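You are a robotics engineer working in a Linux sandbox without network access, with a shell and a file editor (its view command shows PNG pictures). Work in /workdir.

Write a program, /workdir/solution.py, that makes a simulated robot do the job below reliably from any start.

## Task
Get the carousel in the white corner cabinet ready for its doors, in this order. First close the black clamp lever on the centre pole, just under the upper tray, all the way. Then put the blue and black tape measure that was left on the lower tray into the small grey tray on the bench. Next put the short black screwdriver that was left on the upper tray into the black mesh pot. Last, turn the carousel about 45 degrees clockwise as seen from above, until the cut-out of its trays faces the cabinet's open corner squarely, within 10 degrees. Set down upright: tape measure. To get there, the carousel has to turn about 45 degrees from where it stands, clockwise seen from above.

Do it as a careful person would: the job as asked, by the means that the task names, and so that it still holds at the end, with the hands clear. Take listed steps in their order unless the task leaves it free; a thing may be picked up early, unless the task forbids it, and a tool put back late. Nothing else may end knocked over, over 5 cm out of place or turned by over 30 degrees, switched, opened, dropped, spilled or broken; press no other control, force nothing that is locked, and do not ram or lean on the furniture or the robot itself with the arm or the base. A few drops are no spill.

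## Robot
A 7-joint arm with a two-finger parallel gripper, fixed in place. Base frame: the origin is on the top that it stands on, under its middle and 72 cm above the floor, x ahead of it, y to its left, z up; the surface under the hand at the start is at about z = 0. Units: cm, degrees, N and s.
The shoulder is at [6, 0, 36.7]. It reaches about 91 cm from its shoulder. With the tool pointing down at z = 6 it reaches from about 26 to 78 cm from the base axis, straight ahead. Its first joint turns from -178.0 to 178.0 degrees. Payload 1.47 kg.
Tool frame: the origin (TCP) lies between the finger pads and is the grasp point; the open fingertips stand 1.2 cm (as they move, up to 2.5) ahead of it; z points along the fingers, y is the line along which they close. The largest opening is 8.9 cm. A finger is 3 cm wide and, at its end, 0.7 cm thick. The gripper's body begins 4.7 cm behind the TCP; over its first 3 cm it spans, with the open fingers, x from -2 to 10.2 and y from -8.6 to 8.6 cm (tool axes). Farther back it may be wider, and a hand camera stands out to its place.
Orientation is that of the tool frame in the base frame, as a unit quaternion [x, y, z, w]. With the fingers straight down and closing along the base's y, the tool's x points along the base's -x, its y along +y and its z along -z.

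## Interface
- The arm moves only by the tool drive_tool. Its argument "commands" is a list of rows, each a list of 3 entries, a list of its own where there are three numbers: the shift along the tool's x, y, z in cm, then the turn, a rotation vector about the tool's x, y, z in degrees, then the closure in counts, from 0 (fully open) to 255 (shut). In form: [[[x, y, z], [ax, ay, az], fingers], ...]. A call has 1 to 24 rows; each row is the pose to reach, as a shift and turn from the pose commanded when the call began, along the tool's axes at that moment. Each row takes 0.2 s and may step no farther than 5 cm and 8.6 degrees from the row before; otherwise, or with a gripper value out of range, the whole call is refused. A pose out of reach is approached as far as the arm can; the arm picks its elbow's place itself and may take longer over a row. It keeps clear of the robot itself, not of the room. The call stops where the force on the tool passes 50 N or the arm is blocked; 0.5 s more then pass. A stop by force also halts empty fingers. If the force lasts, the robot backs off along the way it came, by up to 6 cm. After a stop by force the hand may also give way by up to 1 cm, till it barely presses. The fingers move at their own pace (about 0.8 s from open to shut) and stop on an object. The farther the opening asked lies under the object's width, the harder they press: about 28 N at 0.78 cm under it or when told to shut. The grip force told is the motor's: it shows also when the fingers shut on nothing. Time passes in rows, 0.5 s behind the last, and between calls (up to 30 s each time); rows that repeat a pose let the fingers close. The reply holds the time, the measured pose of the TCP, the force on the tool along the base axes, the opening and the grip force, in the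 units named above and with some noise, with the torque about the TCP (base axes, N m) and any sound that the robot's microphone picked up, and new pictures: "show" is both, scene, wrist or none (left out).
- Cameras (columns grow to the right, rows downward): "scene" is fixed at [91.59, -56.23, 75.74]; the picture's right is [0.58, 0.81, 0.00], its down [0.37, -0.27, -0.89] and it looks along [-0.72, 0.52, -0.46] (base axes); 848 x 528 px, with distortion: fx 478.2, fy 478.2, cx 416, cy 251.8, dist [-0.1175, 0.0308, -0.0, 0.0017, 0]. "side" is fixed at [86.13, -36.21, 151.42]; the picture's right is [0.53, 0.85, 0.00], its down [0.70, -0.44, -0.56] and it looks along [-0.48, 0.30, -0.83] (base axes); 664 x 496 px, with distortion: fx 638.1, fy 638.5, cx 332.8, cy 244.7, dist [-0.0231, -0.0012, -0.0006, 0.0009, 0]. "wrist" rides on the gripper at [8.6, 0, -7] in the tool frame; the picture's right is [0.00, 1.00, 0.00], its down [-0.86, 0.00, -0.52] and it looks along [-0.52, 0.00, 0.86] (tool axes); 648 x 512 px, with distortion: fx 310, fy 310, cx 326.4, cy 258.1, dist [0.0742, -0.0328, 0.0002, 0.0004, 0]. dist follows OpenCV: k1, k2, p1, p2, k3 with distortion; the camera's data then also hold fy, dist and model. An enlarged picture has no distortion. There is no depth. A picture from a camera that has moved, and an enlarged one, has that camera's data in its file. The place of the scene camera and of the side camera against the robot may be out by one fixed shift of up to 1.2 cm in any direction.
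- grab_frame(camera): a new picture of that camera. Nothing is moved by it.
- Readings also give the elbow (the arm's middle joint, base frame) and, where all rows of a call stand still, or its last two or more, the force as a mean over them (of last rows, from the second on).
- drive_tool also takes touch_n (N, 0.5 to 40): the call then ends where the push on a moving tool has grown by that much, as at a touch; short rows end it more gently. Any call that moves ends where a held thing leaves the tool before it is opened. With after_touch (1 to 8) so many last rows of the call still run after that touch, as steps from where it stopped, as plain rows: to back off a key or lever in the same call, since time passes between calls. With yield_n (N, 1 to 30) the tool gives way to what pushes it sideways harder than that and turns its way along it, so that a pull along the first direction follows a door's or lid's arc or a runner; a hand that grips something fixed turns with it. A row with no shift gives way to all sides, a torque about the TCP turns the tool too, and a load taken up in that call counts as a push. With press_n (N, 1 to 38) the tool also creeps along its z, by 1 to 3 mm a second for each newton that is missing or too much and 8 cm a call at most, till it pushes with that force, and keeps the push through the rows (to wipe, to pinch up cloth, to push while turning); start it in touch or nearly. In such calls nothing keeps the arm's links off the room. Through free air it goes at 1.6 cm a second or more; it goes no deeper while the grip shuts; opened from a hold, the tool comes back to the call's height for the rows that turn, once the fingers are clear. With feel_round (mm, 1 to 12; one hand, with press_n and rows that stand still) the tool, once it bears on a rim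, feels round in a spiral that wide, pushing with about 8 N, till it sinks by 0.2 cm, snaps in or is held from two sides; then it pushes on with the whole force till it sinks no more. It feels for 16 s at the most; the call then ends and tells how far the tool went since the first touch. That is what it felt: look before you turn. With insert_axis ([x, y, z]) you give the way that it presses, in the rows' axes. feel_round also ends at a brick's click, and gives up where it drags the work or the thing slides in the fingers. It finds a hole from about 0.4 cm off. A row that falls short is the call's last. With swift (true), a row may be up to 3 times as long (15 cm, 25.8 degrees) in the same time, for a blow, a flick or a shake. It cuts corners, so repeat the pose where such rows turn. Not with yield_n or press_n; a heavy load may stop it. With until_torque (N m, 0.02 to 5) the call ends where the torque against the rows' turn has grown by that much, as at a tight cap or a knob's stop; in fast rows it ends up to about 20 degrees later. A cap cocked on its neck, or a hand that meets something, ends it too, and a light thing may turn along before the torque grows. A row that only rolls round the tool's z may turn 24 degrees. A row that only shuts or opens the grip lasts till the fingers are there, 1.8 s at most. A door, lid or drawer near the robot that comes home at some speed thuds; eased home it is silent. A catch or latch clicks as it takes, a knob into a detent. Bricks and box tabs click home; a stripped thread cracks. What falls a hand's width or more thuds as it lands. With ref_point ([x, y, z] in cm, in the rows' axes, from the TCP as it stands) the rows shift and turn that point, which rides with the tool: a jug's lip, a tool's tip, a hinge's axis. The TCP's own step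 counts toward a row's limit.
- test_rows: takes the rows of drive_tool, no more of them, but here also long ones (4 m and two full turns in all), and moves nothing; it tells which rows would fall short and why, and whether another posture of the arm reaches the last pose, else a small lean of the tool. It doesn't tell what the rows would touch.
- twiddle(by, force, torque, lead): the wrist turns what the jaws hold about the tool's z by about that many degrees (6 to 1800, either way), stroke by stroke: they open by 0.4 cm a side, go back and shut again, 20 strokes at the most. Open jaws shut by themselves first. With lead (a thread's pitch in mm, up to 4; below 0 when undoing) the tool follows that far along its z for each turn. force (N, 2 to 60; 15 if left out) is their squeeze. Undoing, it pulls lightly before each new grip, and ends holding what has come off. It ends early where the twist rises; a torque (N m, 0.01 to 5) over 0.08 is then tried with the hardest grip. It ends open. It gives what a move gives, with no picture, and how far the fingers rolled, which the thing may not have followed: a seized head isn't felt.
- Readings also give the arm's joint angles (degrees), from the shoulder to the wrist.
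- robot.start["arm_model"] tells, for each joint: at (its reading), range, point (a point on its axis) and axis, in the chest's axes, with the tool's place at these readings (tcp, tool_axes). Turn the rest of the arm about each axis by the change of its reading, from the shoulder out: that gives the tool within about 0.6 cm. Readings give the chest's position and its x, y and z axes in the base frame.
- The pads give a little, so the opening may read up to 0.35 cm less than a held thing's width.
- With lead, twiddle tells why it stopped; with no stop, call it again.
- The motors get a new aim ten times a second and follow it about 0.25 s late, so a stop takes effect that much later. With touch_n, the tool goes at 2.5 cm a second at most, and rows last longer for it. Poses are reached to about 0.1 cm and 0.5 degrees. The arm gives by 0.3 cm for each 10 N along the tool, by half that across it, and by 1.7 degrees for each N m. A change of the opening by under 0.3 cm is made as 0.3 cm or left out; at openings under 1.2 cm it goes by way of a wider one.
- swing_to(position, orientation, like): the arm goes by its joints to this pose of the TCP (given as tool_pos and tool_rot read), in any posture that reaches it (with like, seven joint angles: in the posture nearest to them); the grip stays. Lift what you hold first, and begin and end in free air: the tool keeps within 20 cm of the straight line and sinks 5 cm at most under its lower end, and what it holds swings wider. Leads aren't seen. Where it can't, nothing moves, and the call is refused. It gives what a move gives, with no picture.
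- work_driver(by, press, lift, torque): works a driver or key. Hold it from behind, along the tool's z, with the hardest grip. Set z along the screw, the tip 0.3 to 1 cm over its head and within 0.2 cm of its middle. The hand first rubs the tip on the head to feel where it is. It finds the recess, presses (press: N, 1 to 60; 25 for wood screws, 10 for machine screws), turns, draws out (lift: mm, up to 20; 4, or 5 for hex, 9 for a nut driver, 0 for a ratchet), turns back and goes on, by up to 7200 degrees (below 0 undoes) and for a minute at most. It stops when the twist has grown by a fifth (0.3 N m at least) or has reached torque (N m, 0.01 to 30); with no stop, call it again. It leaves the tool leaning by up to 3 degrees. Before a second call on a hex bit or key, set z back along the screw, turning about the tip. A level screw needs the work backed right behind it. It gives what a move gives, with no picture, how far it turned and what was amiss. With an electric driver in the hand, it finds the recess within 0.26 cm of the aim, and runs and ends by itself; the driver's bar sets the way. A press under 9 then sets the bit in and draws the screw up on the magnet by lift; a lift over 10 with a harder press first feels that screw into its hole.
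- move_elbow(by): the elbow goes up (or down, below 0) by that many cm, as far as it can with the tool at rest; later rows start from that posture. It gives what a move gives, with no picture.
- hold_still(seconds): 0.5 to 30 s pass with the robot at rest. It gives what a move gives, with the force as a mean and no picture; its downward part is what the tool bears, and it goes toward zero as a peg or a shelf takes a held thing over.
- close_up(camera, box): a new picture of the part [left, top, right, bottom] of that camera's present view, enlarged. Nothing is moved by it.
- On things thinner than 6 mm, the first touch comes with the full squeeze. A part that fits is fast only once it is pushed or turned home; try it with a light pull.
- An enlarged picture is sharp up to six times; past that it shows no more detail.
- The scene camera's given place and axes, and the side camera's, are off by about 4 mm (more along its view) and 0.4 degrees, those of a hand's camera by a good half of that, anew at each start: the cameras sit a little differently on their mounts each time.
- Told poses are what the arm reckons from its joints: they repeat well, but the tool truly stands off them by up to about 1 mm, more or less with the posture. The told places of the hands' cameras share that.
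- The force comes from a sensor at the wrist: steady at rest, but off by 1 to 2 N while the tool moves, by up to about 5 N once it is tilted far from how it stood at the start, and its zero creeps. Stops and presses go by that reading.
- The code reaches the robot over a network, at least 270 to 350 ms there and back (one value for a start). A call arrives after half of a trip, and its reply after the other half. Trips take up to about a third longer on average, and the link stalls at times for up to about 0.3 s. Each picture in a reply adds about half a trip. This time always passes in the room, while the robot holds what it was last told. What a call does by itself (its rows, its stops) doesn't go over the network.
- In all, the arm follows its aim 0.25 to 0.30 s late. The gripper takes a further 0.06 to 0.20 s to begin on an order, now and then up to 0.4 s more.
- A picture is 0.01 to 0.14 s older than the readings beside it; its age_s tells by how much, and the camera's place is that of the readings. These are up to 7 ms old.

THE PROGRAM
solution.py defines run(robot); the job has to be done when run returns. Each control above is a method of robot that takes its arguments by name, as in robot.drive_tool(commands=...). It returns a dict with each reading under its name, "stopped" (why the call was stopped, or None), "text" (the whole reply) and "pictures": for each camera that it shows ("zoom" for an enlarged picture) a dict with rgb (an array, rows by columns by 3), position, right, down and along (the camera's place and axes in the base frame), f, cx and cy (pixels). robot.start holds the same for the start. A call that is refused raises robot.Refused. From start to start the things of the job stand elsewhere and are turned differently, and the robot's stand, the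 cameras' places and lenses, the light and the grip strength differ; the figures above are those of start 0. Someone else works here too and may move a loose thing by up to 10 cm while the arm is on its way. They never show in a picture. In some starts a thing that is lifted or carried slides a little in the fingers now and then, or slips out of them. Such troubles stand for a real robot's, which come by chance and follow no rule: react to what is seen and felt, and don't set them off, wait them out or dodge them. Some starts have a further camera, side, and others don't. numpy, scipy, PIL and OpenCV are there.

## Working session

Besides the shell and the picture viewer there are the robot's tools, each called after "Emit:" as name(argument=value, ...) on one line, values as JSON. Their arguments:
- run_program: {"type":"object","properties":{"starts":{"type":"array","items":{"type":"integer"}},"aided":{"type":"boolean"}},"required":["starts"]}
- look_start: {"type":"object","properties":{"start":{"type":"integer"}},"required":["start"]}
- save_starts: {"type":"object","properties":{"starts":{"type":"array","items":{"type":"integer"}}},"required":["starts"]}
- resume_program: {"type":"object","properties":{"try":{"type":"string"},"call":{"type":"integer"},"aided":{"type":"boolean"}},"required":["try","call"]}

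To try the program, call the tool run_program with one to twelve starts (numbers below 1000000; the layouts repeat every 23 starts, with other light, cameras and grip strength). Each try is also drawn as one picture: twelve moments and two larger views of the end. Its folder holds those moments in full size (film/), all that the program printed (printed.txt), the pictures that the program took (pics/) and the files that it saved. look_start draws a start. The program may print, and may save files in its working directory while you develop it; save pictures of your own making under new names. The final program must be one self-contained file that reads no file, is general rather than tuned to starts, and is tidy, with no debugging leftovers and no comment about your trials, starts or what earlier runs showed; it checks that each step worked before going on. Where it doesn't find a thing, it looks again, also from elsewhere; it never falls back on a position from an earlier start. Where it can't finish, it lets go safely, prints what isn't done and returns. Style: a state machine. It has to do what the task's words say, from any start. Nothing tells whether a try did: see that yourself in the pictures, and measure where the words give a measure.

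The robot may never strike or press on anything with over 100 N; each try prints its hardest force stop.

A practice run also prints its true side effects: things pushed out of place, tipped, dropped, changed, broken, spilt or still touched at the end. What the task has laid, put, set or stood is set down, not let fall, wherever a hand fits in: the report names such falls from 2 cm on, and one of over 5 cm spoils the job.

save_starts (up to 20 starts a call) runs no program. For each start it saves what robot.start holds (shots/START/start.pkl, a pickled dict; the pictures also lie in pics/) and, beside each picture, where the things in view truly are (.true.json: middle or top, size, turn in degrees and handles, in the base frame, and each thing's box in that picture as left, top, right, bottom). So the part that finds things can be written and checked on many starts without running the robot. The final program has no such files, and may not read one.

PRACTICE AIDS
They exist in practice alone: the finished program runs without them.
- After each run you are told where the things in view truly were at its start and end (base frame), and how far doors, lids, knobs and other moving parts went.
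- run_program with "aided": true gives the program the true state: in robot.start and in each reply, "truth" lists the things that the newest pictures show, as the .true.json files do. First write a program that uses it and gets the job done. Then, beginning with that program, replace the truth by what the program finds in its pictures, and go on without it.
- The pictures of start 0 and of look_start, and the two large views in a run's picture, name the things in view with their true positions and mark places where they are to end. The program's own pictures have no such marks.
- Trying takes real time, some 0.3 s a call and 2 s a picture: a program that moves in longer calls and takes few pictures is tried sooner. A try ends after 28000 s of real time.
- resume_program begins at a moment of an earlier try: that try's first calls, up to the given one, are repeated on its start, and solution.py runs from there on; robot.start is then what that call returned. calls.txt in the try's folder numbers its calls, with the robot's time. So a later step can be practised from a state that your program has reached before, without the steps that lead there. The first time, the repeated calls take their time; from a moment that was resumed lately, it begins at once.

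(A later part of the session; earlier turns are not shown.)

```bash
cd /workdir && sed -n 1,520p solution.py
```

```text
"""Get the corner cabinet's carousel ready for its doors.

A state machine closes the clamp lever, moves the tape measure to the grey tray and the
screwdriver to the mesh pot, and turns the carousel square. The program knows the shapes of
the things and of the arm; where they are it finds in its pictures. Units: cm, degrees, N.
"""
import itertools
from collections import Counter, namedtuple
from functools import cached_property

import cv2
import numpy as np
from scipy.optimize import least_squares, minimize
from scipy.spatial.transform import Rotation

X, Y, Z = np.eye(3)


# ---------------------------------------------------------------- geometry

def unit(v):
    v = np.asarray(v, float)
    return v / np.linalg.norm(v, axis=-1, keepdims=True)


def rot(axis, degrees):
    """Rotation matrix about an axis, or a stack of them for an array of angles."""
    x, y, z = unit(axis)
    k = np.array([[0, -z, y], [z, 0, -x], [-y, x, 0]])
    a = np.radians(degrees)[..., None, None]
    return np.eye(3) + np.sin(a) * k + (1 - np.cos(a)) * (k @ k)


def heading(degrees):
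    a = np.radians(degrees)
    return np.stack([np.cos(a), np.sin(a), np.zeros_like(a)], -1)


def bearing(v):
    return np.degrees(np.arctan2(v[1], v[0]))


def wrap(degrees, period=360):
    return (degrees + period / 2) % period - period / 2


def frame(origin, axes=np.eye(3)):
    pose = np.eye(4)
    pose[:3, :3], pose[:3, 3] = axes, origin
    return pose


def flat_frame(x, y, yaw, z=0.0):
    return frame([x, y, z], rot(Z, yaw))


def tool_frame(tcp, along, closing):
    """Tool pose whose fingers point along one direction and close along another."""
    z = unit(along)
    y = unit(closing - z * (closing @ z))
    return frame(tcp, np.column_stack([np.cross(y, z), y, z]))


def shifted(pose, by):
    return frame(pose[:3, 3] + by, pose[:3, :3])


def backed_off(pose, by):
    return shifted(pose, -by * pose[:3, 2])


def moved_in_plane(pose, moves, plane):
    """The pose after each move: a turn about the z axis of the plane's frame, and shifts along its x and y."""
    steps = np.tile(np.eye(4), (len(moves), 1, 1))
    steps[:, :3, :3], steps[:, :2, 3] = rot(Z, moves[:, 2]), moves[:, :2]
    return plane @ steps @ np.linalg.inv(plane) @ pose


def to_base(pose, points):
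    return np.asarray(points, float) @ pose[:3, :3].T + pose[:3, 3]


def to_local(pose, points):
    return (np.asarray(points, float) - pose[:3, 3]) @ pose[:3, :3]


def offset(a, b):
    """Shift and rotation vector that lead from pose a to pose b, in a's axes."""
    step = np.linalg.inv(a) @ b
    return step[:3, 3], Rotation.from_matrix(step[:3, :3]).as_rotvec(degrees=True)


def alike(a, b):
    shift, spin = offset(a, b)
    return np.linalg.norm(shift) < 1.5 and np.linalg.norm(spin) < 12


def between(a, b, step=1.5, turn=5.0):
    """Poses along the straight way from a to b, without a."""
    shift, spin = offset(a, b)
    n = int(np.ceil(max(np.linalg.norm(shift) / step, np.linalg.norm(spin) / turn, 1)))
    return [a @ frame(shift * t, Rotation.from_rotvec(spin * t, degrees=True).as_matrix())
            for t in np.arange(1, n + 1) / n]


def arc(radius, first, last, count, z=0.0):
    return radius * heading(np.linspace(first, last, count)) + z * Z


def beyond(*excess):
    """Signed distance to a solid from the amounts by which each of its sides is passed."""
    outside = np.sqrt(sum(np.maximum(e, 0) ** 2 for e in excess))
    return outside + np.minimum(np.maximum.reduce(excess), 0)


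def box_distance(p, low, high):
    return beyond(*[np.maximum(low[i] - p[..., i], p[..., i] - high[i]) for i in range(3)])


def post_distance(p, x, y, radius, low, high):
    return beyond(np.hypot(p[..., 0] - x, p[..., 1] - y) - radius,
                  np.maximum(low - p[..., 2], p[..., 2] - high))


def rod_distance(p, a, b, radius):
    a, b = np.asarray(a, float), np.asarray(b, float)
    t = np.clip((p - a) @ (b - a) / ((b - a) @ (b - a)), 0, 1)
    return np.linalg.norm(p - a - t[..., None] * (b - a), axis=-1) - radius


# ---------------------------------------------------------------- shapes
# Cabinet frame: origin on the bench under the pole, x out through the open corner.
# Carousel frame: the same origin, x through the middle of the trays' cut-out.

LOWER_TRAY, UPPER_TRAY = 9.4, 40.9
TRAY_DEPTH, TRAY_LIP = 2.3, 1.2
RAIL_RADIUS, RAIL_HEIGHT, RAIL_EDGE = 40.25, 4.3, 7.8
RIB_RADII, RIB_END = np.arange(9.0, 37.1, 3.5), 49.7
POLE_RADIUS, TURN_TO_MAKE = 1.25, 45.0
PANEL_INNER, PANEL_OUTER, PANEL_FRONT, PANEL_BACK, PANEL_TOP = 42.1, 44.0, 9.5, -46.8, 85.5
CABINET_FLOOR = 1.6
FLOOR_PANEL = (PANEL_BACK, -3, 0), (PANEL_FRONT, PANEL_OUTER, CABINET_FLOOR)
LEVER_BEARING, LEVER_PIVOT, LEVER_TRAVEL = -93.0, np.array([7.4, 34.6]), 70.0
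LEVER_SPINE = np.array([[7.6, 34.6], [8.1, 31.3], [10.3, 28.2], [13.9, 26.9]])
BIN_HALF, BIN_HEIGHT, BIN_FLOOR = np.array([5.2, 7.2]), 4.6, 0.3
POT_RADIUS, POT_HEIGHT, POT_FLOOR = 4.0, 9.8, 0.6
STAND_TOP = 10.0
STAND_LOW, STAND_HIGH, MAST = (-14, -13.2, 0), (14, 21.2, STAND_TOP), (-9.5, 16.5)

# Along the bench's edges, from the pole: its front edge, and room kept for the doors and tools.
BENCH_EDGE, DOOR_TOP, CLUTTER_TOP = 77.2, 6.4, 6.5
BENCH = (-50, -50, 0), (BENCH_EDGE, 150, 0)
LEVELS = UPPER_TRAY, STAND_TOP, LOWER_TRAY, DOOR_TOP, CABINET_FLOOR, 0.0
DOOR_SIDES, DOOR_ENDS = ((-16.4, 14.3), (19.5, 49.8)), (55.8, 130.0)
BENCH_CLUTTER = [((-17, 55, 0), (50.5, 137, DOOR_TOP)), ((26, 55, 0), (34, 62, 11)), ((-1, 55, 0), (7, 62, 11)),
                 ((39.3, 38, 0), (44.5, 47.4, 4.6)), ((40.2, 21, 0), (47, 39, 5)), ((-60, 44, 0), (-17, 140, 10))]


def folded(p):
    """Points of the cabinet frame, mirrored into its left wing, with y along that wing."""
    return np.stack([p[..., 0], np.abs(p[..., 1]), p[..., 2]], -1) @ rot(Z, -45)


def rail_outline():
    """The rail round a carousel tray, in the carousel frame."""
    edge = [(2.7, 2.7), (4.2, 2.3), (7.5, 2.6), (20, RAIL_EDGE), (35, RAIL_EDGE), (37.3, 7.1), (39.2, 5.2)]
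    half = np.column_stack([edge, np.zeros(len(edge))]) @ rot(Z, -45).T
    half = np.vstack([half, arc(RAIL_RADIUS, -41.7, -180, 56)])
    return np.vstack([half, half[-2:0:-1] * [1, -1, 1]])


def rail_distance_map(reach=60, cell=0.1):
    size = int(2 * reach / cell) + 1
    inside = np.zeros((size, size), np.uint8)
    cv2.fillPoly(inside, [np.round((rail_outline()[:, :2] + reach) / cell).astype(np.int32)], 1)
    table = cell * (cv2.distanceTransform(1 - inside, cv2.DIST_L2, 5)
                    - cv2.distanceTransform(inside, cv2.DIST_L2, 5))

    def look_up(p):
        i = np.clip((p[..., :2] + reach) / cell + 0.5, 0, size - 1).astype(int)
        return table[i[..., 1], i[..., 0]]
    return look_up


outside_rail = rail_distance_map()


def lever_points(points, opening):
    """Points (radius, height) of the open lever at another opening, in the carousel frame."""
    a = np.radians(LEVER_TRAVEL - opening)
    turn = np.array([[np.cos(a), np.sin(a)], [-np.sin(a), np.cos(a)]])
    r, z = np.moveaxis((np.asarray(points) - LEVER_PIVOT) @ turn.T + LEVER_PIVOT, -1, 0)
    return r[..., None] * heading(LEVER_BEARING) + z[..., None] * Z


def tape_distance(p):
    face = np.where(p[..., 2] > 0, np.hypot(p[..., 0], p[..., 2]) - 3.6,
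                    beyond(np.abs(p[..., 0]) - 3.6, -3.35 - p[..., 2]))
    return beyond(face, np.abs(p[..., 1]) - 1.75)


def driver_distance(p):
    return np.minimum(rod_distance(p, (-3.0, 0, 0), (-1.0, 0, 0), 1.8), rod_distance(p, (0, 0, 0), (4.4, 0, 0), 0.3))


def pot_distance(p):
    return beyond(np.abs(np.hypot(p[..., 0], p[..., 1]) - POT_RADIUS) - 0.2, p[..., 2] - POT_HEIGHT)


def bin_distance(p):
    flare = 0.1 * np.clip(BIN_HEIGHT - p[..., 2], 0, BIN_HEIGHT)
    wall = beyond(np.abs(p[..., 0]) - BIN_HALF[0] + flare, np.abs(p[..., 1]) - BIN_HALF[1] + flare)
    return beyond(np.abs(wall) - 0.15, p[..., 2] - BIN_HEIGHT)


SOLIDS = {"tape": tape_distance, "driver": driver_distance, "pot": pot_distance, "bin": bin_distance}
TAPE_HALF_HEIGHT, DRIVER_TIP, HANDLE_WIDTH = 3.35, 4.8, 3.5
# How the tape measure can rest, with the height of its middle: upright, on either side, on its back or its front.
TAPE_STANCES = [(np.eye(3), TAPE_HALF_HEIGHT), (rot(X, 90), 1.8), (rot(X, -90), 1.8),
                (rot(Y, -98), 3.55), (rot(Y, 90), 3.5)]
DRIVER_REST = frame(1.33 * Z, rot(Y, 6.6))
LOAD_BALLS = {
    "tape": np.array([(x, 0, z, 1.6) for x in (-2, 0, 2) for z in (-1.75, 0)] + [(-1, 0, 1.6, 1.6), (1.2, 0, 1.6, 1.7)]
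                     + [(x, y, -3.05, 0.3) for x in (-3.3, 3.3) for y in (-1.25, 1.25)]),
    "driver": np.array([(-3.0, 0, 0, 1.8), (-2, 0, 0, 1.7), (-0.7, 0, 0, 1.4), (1.6, 0, 0, 0.3), (3, 0, 0, 0.3),
                        (4.5, 0, 0, 0.3)])}


# Balls that cover the arm's links, with all joints at zero: link, x, y, z, radius.
LINK_BALLS = np.array([
    (0, 6, 0, 14, 5.0), (0, 6, 0, 19, 4.8), (0, 6, 0, 24, 4.8), (0, 6, 0, 29, 4.9),
    (0, 6, -1, 36, 5.1), (0, 6, 3, 36.7, 5.0),
    (1, 6, 7.3, 36.7, 5.4), (1, 6, 7.3, 42, 5.3), (1, 6, 7.3, 47, 5.2), (1, 6, 0, 47, 4.9),
    (1, 6, 0, 52, 4.6), (1, 6, 0, 56, 4.5),
    (2, 6.8, 0, 60, 4.5), (2, 9, 1, 63.5, 4.5), (2, 11.25, 1.5, 66, 4.8), (2, 11.25, -3, 66, 4.4),
    (3, 11.25, -7.3, 66, 4.7), (3, 7.4, -7.2, 70, 4.2), (3, 3.5, -6.6, 74, 4.6), (3, 3.5, -3, 74, 4.3),
    (3, 3.5, 0.3, 74, 4.6), (3, 3.5, 0, 79, 4.4), (3, 3.5, 0, 83, 4.4),
    (4, 3.5, -0.5, 86.5, 4.4), (4, 3.5, -4.5, 90.5, 3.9), (4, 3.5, -6.6, 95, 3.7),
    (4, 3.5, -6.2, 100.25, 4.4), (4, 3.5, -2.5, 100.25, 4.1),
    (5, 3.5, 0.3, 100.25, 4.3), (5, -0.4, 0, 100.6, 4.1), (5, -4.2, 0, 100.3, 4.4), (5, -3.6, 0, 104.5, 4.2)])

# Balls that cover the gripper's body and what is mounted on it, in the tool frame.
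BODY_BALLS = np.array(
    [(0, 0, -16.5, 4.0), (0, -4.4, -16.5, 1.4), (-4.2, 0, -8.8, 1.9), (-4.2, 0, -10.8, 1.9),
     (9.3, 0, -8.2, 2.4), (6.2, 0, -10.6, 1.3)]
    + [(0, y, -13, 3.8) for y in (-1.2, 1.2)] + [(0, y, -9.7, 3.2) for y in (-2.1, 2.1)]
    + [(x, y, -6.3, 1.9) for x in (-0.9, 0.9) for y in (-3.5, -1.2, 1.2, 3.5)])
# The fingers' largest opening, and how far the middle of their pads stands ahead of the TCP.
FULL_OPENING, PADS = 8.89, 0.9


def finger_reach(opening):
    """How far the fingertips stand ahead of the TCP."""
    return np.interp(opening, [0, 3.7, 6.0, 7.5, FULL_OPENING], [2.5, 2.4, 2.1, 1.7, 1.2])


def finger_balls(opening):
    half, tip = opening / 2, finger_reach(opening)
    knee = [np.interp(opening, [0, 3.7, FULL_OPENING], v) for v in ([4.3, 6.0, 7.8], [-4.4, -5.0, -6.8])]
    balls = [(x, half + 0.33, tip - back, 0.4) for x in (-1.25, 1.25) for back in (0.35, 1.5, 2.6, 3.7)]
    balls += [(0, half + 0.33, tip - 0.35, 0.4), (0, half + 0.6, tip - 1.4, 0.8), (0, half + 0.6, tip - 2.9, 0.8)]
    balls += [(x, half + 0.9, tip - 4.6, 0.9) for x in (-0.7, 0.7)]
    balls += [(0, half + 2.4, tip - 6.0, 1.2), (0, *knee, 1.2)]
    return np.vstack([balls, np.array(balls) * [1, -1, 1, 1]])


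# ---------------------------------------------------------------- planning

class Room:
    """What the arm has to keep clear of. Things are named so that a step can leave some out."""

    def __init__(self):
        self.cabinet = None
        self.turn = 0.0
        self.lever_opening = LEVER_TRAVEL
        self.things = {}

    @property
    def carousel(self):
        return self.cabinet @ flat_frame(0, 0, self.turn)

    def over_bench(self, points):
        """How far points lie inside the bench's front edge."""
        return BENCH_EDGE - to_local(self.cabinet, points) @ heading(-45)

    def has_surface(self, level, points):
        """Whether there is something to rest on at this level, above or below the points."""
        if level in (LOWER_TRAY, UPPER_TRAY):
            return outside_rail(to_local(self.carousel, points)) < 0
        if level == STAND_TOP:
            return box_distance(points * [1, 1, 0], STAND_LOW, STAND_HIGH) <= 0
        c = to_local(self.cabinet, points * [1, 1, 0])
        if level == DOOR_TOP:
            return box_distance(c @ rot(Z, -45), *BENCH_CLUTTER[0]) <= 0
        in_cabinet = box_distance(folded(c), *FLOOR_PANEL) <= 0
        return in_cabinet if level == CABINET_FLOOR else ~in_cabinet & (box_distance(c @ rot(Z, -45), *BENCH) <= 0)

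    def level_under(self, point):
        """Height of the surface at or under a point; that of the bench where there is none."""
        return next((level for level in LEVELS if level < point[2] + 0.5 and self.has_surface(level, point)), 0.0)

    def distance(self, points, without=()):
        c = to_local(self.cabinet, points)
        mirrored, bench = folded(c), c @ rot(Z, -45)
        parts = [
            c[..., 2],
            box_distance(points, STAND_LOW, STAND_HIGH),
            post_distance(points, *MAST, 3.0, 0, 92),
            post_distance(points, MAST[0] + 4, MAST[1] - 1, 8.0, 76, 92),
            box_distance(mirrored, (PANEL_BACK, PANEL_INNER, 0), (PANEL_FRONT, PANEL_OUTER, PANEL_TOP)),
            box_distance(mirrored, (PANEL_BACK, -3, 82), (PANEL_FRONT, PANEL_OUTER, PANEL_TOP)),
            box_distance(mirrored, *FLOOR_PANEL),
            post_distance(c, 0, 0, 27, 77.5, PANEL_TOP),
            post_distance(c, 0, 0, 3.2, 70, PANEL_TOP)]
        parts += [box_distance(bench, low, high) for low, high in BENCH_CLUTTER]
        if "hub" not in without:
            parts += [post_distance(c, 0, 0, POLE_RADIUS + 0.1, 0, PANEL_TOP),
                      post_distance(c, 0, 0, 3.6, 29, 39), post_distance(c, 0, 0, 6.0, 32, 39),
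                      post_distance(c, 0, 0, 8.6, 34, 39)]
        t = to_local(self.carousel, points)
        out, z = outside_rail(t), t[..., 2]
        for level in (LOWER_TRAY, UPPER_TRAY):
            parts += [beyond(out - TRAY_LIP, np.maximum(level - TRAY_DEPTH - z, z - level)),
                      beyond(np.abs(out), np.maximum(level - z, z - level - RAIL_HEIGHT)) - 0.35]
        if "lever" not in without:
            spine = lever_points(LEVER_SPINE, self.lever_opening)
            parts += [rod_distance(t, a, b, 1.0) for a, b in zip(spine, spine[1:])]
        parts += [SOLIDS[name](to_local(pose, points)) for name, pose in self.things.items() if name not in without]
        return np.minimum.reduce(parts)


class Arm:
    """Kinematics, from the robot's own arm model. All methods take stacks of postures."""

    def __init__(self, start):
        model = start["arm_model"]
        points, axes = np.array(model["point"], float), unit(model["axis"])
        tcp, tool = np.array(model["tcp"], float), np.array(model["tool_axes"], float).T
        for i in range(7):
            back = rot(axes[i], -model["at"][i])
            points[i + 1:] = (points[i + 1:] - points[i]) @ back.T + points[i]
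            axes[i + 1:] = axes[i + 1:] @ back.T
            tcp, tool = back @ (tcp - points[i]) + points[i], back @ tool
        chest = np.array(start["chest position"], float)
        self.points, self.axes = points + chest, axes
        self.tool = frame(tcp + chest, Rotation.from_matrix(tool).as_matrix())
        self.low, self.high = np.array(model["range"], float).T + [[4], [-4]]

    def links(self, q):
        q = np.atleast_2d(q)
        joints = np.tile(np.eye(4), (7, len(q), 1, 1))
        for i in range(7):
            turn = rot(self.axes[i], q[:, i])
            joints[i, :, :3, :3], joints[i, :, :3, 3] = turn, self.points[i] - turn @ self.points[i]
            if i:
                joints[i] = joints[i - 1] @ joints[i]
        return joints

    def pose(self, q):
        return self.links(q)[6] @ self.tool

    def elbow_rise(self, links):
        """How far the elbow stands above the mean height of shoulder and wrist."""
        shoulder, elbow, wrist = (links[i, :, 2, :3] @ self.points[i] + links[i, :, 2, 3] for i in (0, 3, 6))
        return elbow - (shoulder + wrist) / 2

    def jacobian(self, links):
        """For each joint, the tool's shift and (weighted) turn per radian."""
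        tcp = (links[6] @ self.tool)[:, None, :3, 3]
        axes = np.einsum("knij,kj->nki", links[..., :3, :3], self.axes)
        at = np.einsum("knij,kj->nki", links[..., :3, :3], self.points) + links[..., :3, 3].transpose(1, 0, 2)
        return np.concatenate([np.cross(axes, tcp - at), 25 * axes], 2)

    def self_motion(self, q):
        """The way in which the joints can move while the tool stands still."""
        return np.linalg.svd(self.jacobian(self.links(q)))[0][:, :, 6]

    def reach(self, poses, seeds, rounds=40):
        """Postures near the seeds that reach the poses, and which of them do."""
        q = np.array(np.atleast_2d(seeds), float)
        poses = np.broadcast_to(poses, (len(q), 4, 4))
        left = np.arange(len(q))
        for _ in range(rounds):
            links = self.links(q[left])
            tool, goal, jacobian = links[6] @ self.tool, poses[left], self.jacobian(links)
            spin = Rotation.from_matrix(goal[:, :3, :3] @ tool[:, :3, :3].transpose(0, 2, 1)).as_rotvec()
            error = np.hstack([goal[:, :3, 3] - tool[:, :3, 3], 25 * spin])
            size = np.linalg.norm(error, axis=1)
            normal = jacobian.transpose(0, 2, 1) @ jacobian + (0.5 + size)[:, None, None] * np.eye(6)
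            step = np.degrees(jacobian @ np.linalg.solve(normal, error[..., None]))[..., 0]
            step *= np.minimum(1, 30 / (np.abs(step).max(1, keepdims=True) + 1e-9))
            q[left] = np.clip(q[left] + step, self.low, self.high)
            left = left[size > 0.03]
            if not len(left):
                break
        reached = np.ones(len(q), bool)
        reached[left] = False
        return q, reached


class Planner:
    """Finds postures and joint paths that keep the arm, the hand and its load in free air."""

    ARM_MARGIN, BODY_MARGIN, ELBOW_RISE, SAG = 1.5, 0.5, 3.5, 2.2
    JOINT_WEIGHT = np.array([1.2, 1.2, 1.0, 1.0, 0.6, 0.6, 0.3])

    def __init__(self, arm, room):
        self.arm, self.room = arm, room
        self.random = np.random.default_rng(0)
        self.link = LINK_BALLS[:, 0].astype(int)
        z = LINK_BALLS[:, 3]
        self.folding = np.nonzero((self.link[:, None] <= 1) & (z[None] > 78) & (z[None] - z[:, None] > 33))

    def hand_balls(self, opening, load):
        body = BODY_BALLS + [0, 0, 0, self.BODY_MARGIN]
        return np.vstack([body, finger_balls(opening)] + ([] if load is None else [load]))

    def hand_gaps(self, poses, opening, load=None, without=()):
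        balls, poses = self.hand_balls(opening, load), np.asarray(poses)
        points = balls[:, :3] @ poses[..., :3, :3].swapaxes(-1, -2) + poses[..., None, :3, 3]
        return self.room.distance(points, without) - balls[:, 3]

    def link_points(self, links):
        own = links[self.link]
        return (np.einsum("knij,kj->kni", own[..., :3, :3], LINK_BALLS[:, 1:4]) + own[..., :3, 3]).swapaxes(0, 1)

    def apart(self, a, b):
        """How far the arm's links lie from each other in two postures."""
        return np.linalg.norm(np.subtract(*self.link_points(self.arm.links([a, b]))), axis=1).max()

    def arm_gaps(self, links, opening, load=None):
        """Room left round the links, and between the robot's own parts."""
        points = self.link_points(links)
        radius, moving, inner = LINK_BALLS[:, 4], self.link > 0, self.link <= 3
        gaps = [self.room.distance(points[:, moving]) - radius[moving] - self.ARM_MARGIN]
        i, j = self.folding
        gaps.append(np.linalg.norm(points[:, i] - points[:, j], axis=-1) - radius[i] - radius[j] - 1.0)
        tool = links[6] @ self.arm.tool
        balls = self.hand_balls(opening, load)
        balls = balls[(balls[:, 3] > 0.7) & (balls[:, 2] > -12)]
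        local = (points[:, inner] - tool[:, None, :3, 3]) @ tool[:, :3, :3]
        square = (local ** 2).sum(-1)[..., None] + (balls[:, :3] ** 2).sum(-1) - 2 * local @ balls[:, :3].T
        gaps.append((np.sqrt(np.maximum(square, 0)) - balls[:, 3]).min(-1) - radius[inner] - 1.5)
        return np.hstack(gaps)

    def elbow_gap(self, links):
        """A swing only ends with the elbow up."""
        return 2 * (self.arm.elbow_rise(links) - self.ELBOW_RISE)

    def gaps(self, q, opening, load=None):
        """The gaps of postures on the move, by kind. A load stays over the bench and has room to slide down."""
        links = self.arm.links(q)
        tool, balls = links[6] @ self.arm.tool, self.hand_balls(opening, load)
        lowest = (tool[:, 2, :3] @ balls[:, :3].T + tool[:, 2, 3:] - balls[:, 3]).min(1, keepdims=True)
        gaps = [self.arm_gaps(links, opening, load), self.hand_gaps(tool, opening, load), lowest - CLUTTER_TOP,
                self.elbow_gap(links)[:, None]]
        if load is not None:
            sagged = load[:, :3] @ tool[:, :3, :3].swapaxes(1, 2) + tool[:, None, :3, 3] - self.SAG * Z
            gaps += [self.room.distance(sagged) - load[:, 3], self.room.over_bench(tool[:, None, :3, 3]) - 2]
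        return gaps

    def hand_clearance(self, poses, opening, load=None, without=()):
        return self.hand_gaps(poses, opening, load, without).min(-1)

    def arm_clearance(self, q, opening, load=None):
        return self.arm_gaps(self.arm.links(q), opening, load).min(1)

    def effort(self, a, b):
        return np.linalg.norm((a - b) * self.JOINT_WEIGHT, axis=-1)

    def follow(self, q, courses, opening, load=None):
        """Drive postures along their courses as the arm would: first and last postures, and the least clearance."""
        passed, least = [], np.full(len(q), np.inf)
        for poses in np.swapaxes(courses, 0, 1):
            after, reached = self.arm.reach(poses, q, 10)
            limits = np.minimum(after - self.arm.low, self.arm.high - after).min(1) / 2 - 0.5
            least = np.minimum.reduce([least, self.arm_clearance(after, opening, load), limits])
            least[~reached | (np.abs(after - q).max(1) > 30)] = -99
            passed.append(q := after)
        return passed[0], passed[-1], np.minimum(least, self.elbow_gap(self.arm.links(passed[0])))

    def ease(self, q, courses, opening, load):
        """Like follow, but where room is short the elbow is first moved to a better place."""
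        first, last, room = self.follow(q, courses, opening, load)
        for step in (24, 24, 12, 6, 3):
            tight = np.nonzero((room < 2) & (room > -step / 2))[0]
            tight = tight[np.argsort(-room[tight])[:100]]
            if len(tight):
                move = step * self.arm.self_motion(first[tight])
                for seeds in (first[tight] + move, first[tight] - move):
                    tried = self.follow(seeds, courses[tight], opening, load)
                    better = tried[2] > room[tight]
                    for best, new in zip((first, last, room), tried):
                        best[tight[better]] = new[better]
        return first, last, room

    def ranked(self, courses, merits, near, opening, load=None, least=0.0):
        """Ways to drive the courses (rows of tool poses), best first: course index, first and last posture."""
        courses, merits, ways = np.asarray(courses), np.asarray(merits), []
        order = np.argsort(-merits)
        for batch in np.split(order, range(32, len(order), 32))[:12] if len(order) else []:
            index = np.repeat(batch, max(24, 500 // len(batch)))
            q, good = self.postures(courses[index, 0], near)
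            if good.any():
                first, last, room = self.ease(q[good], courses[index[good]], opening, load)
                worth = merits[index[good]] + 1.5 * np.minimum(room, 2) - self.effort(first, near) / 50
                ways += [way[1:] for way in zip(room, worth, index[good], first, last) if way[0] > least]
            if len({way[1] for way in ways}) >= 8:
                break
        distinct = []
        for _, i, first, last in sorted(ways, key=lambda way: -way[0]):
            if len(distinct) < 12 and all(i != j or self.effort(first, q) > 40 for j, q, _ in distinct):
                distinct.append((i, first, last))
        return distinct

    def within_reach(self, poses, near, opening):
        """For each pose, whether the arm can stand there in free air."""
        q, good = self.postures(np.repeat(poses, 6, axis=0), near)
        good[good] = (self.arm_clearance(q[good], opening) > 0.5) & (self.elbow_gap(self.arm.links(q[good])) > 0)
        return good.reshape(-1, 6).any(1)
```

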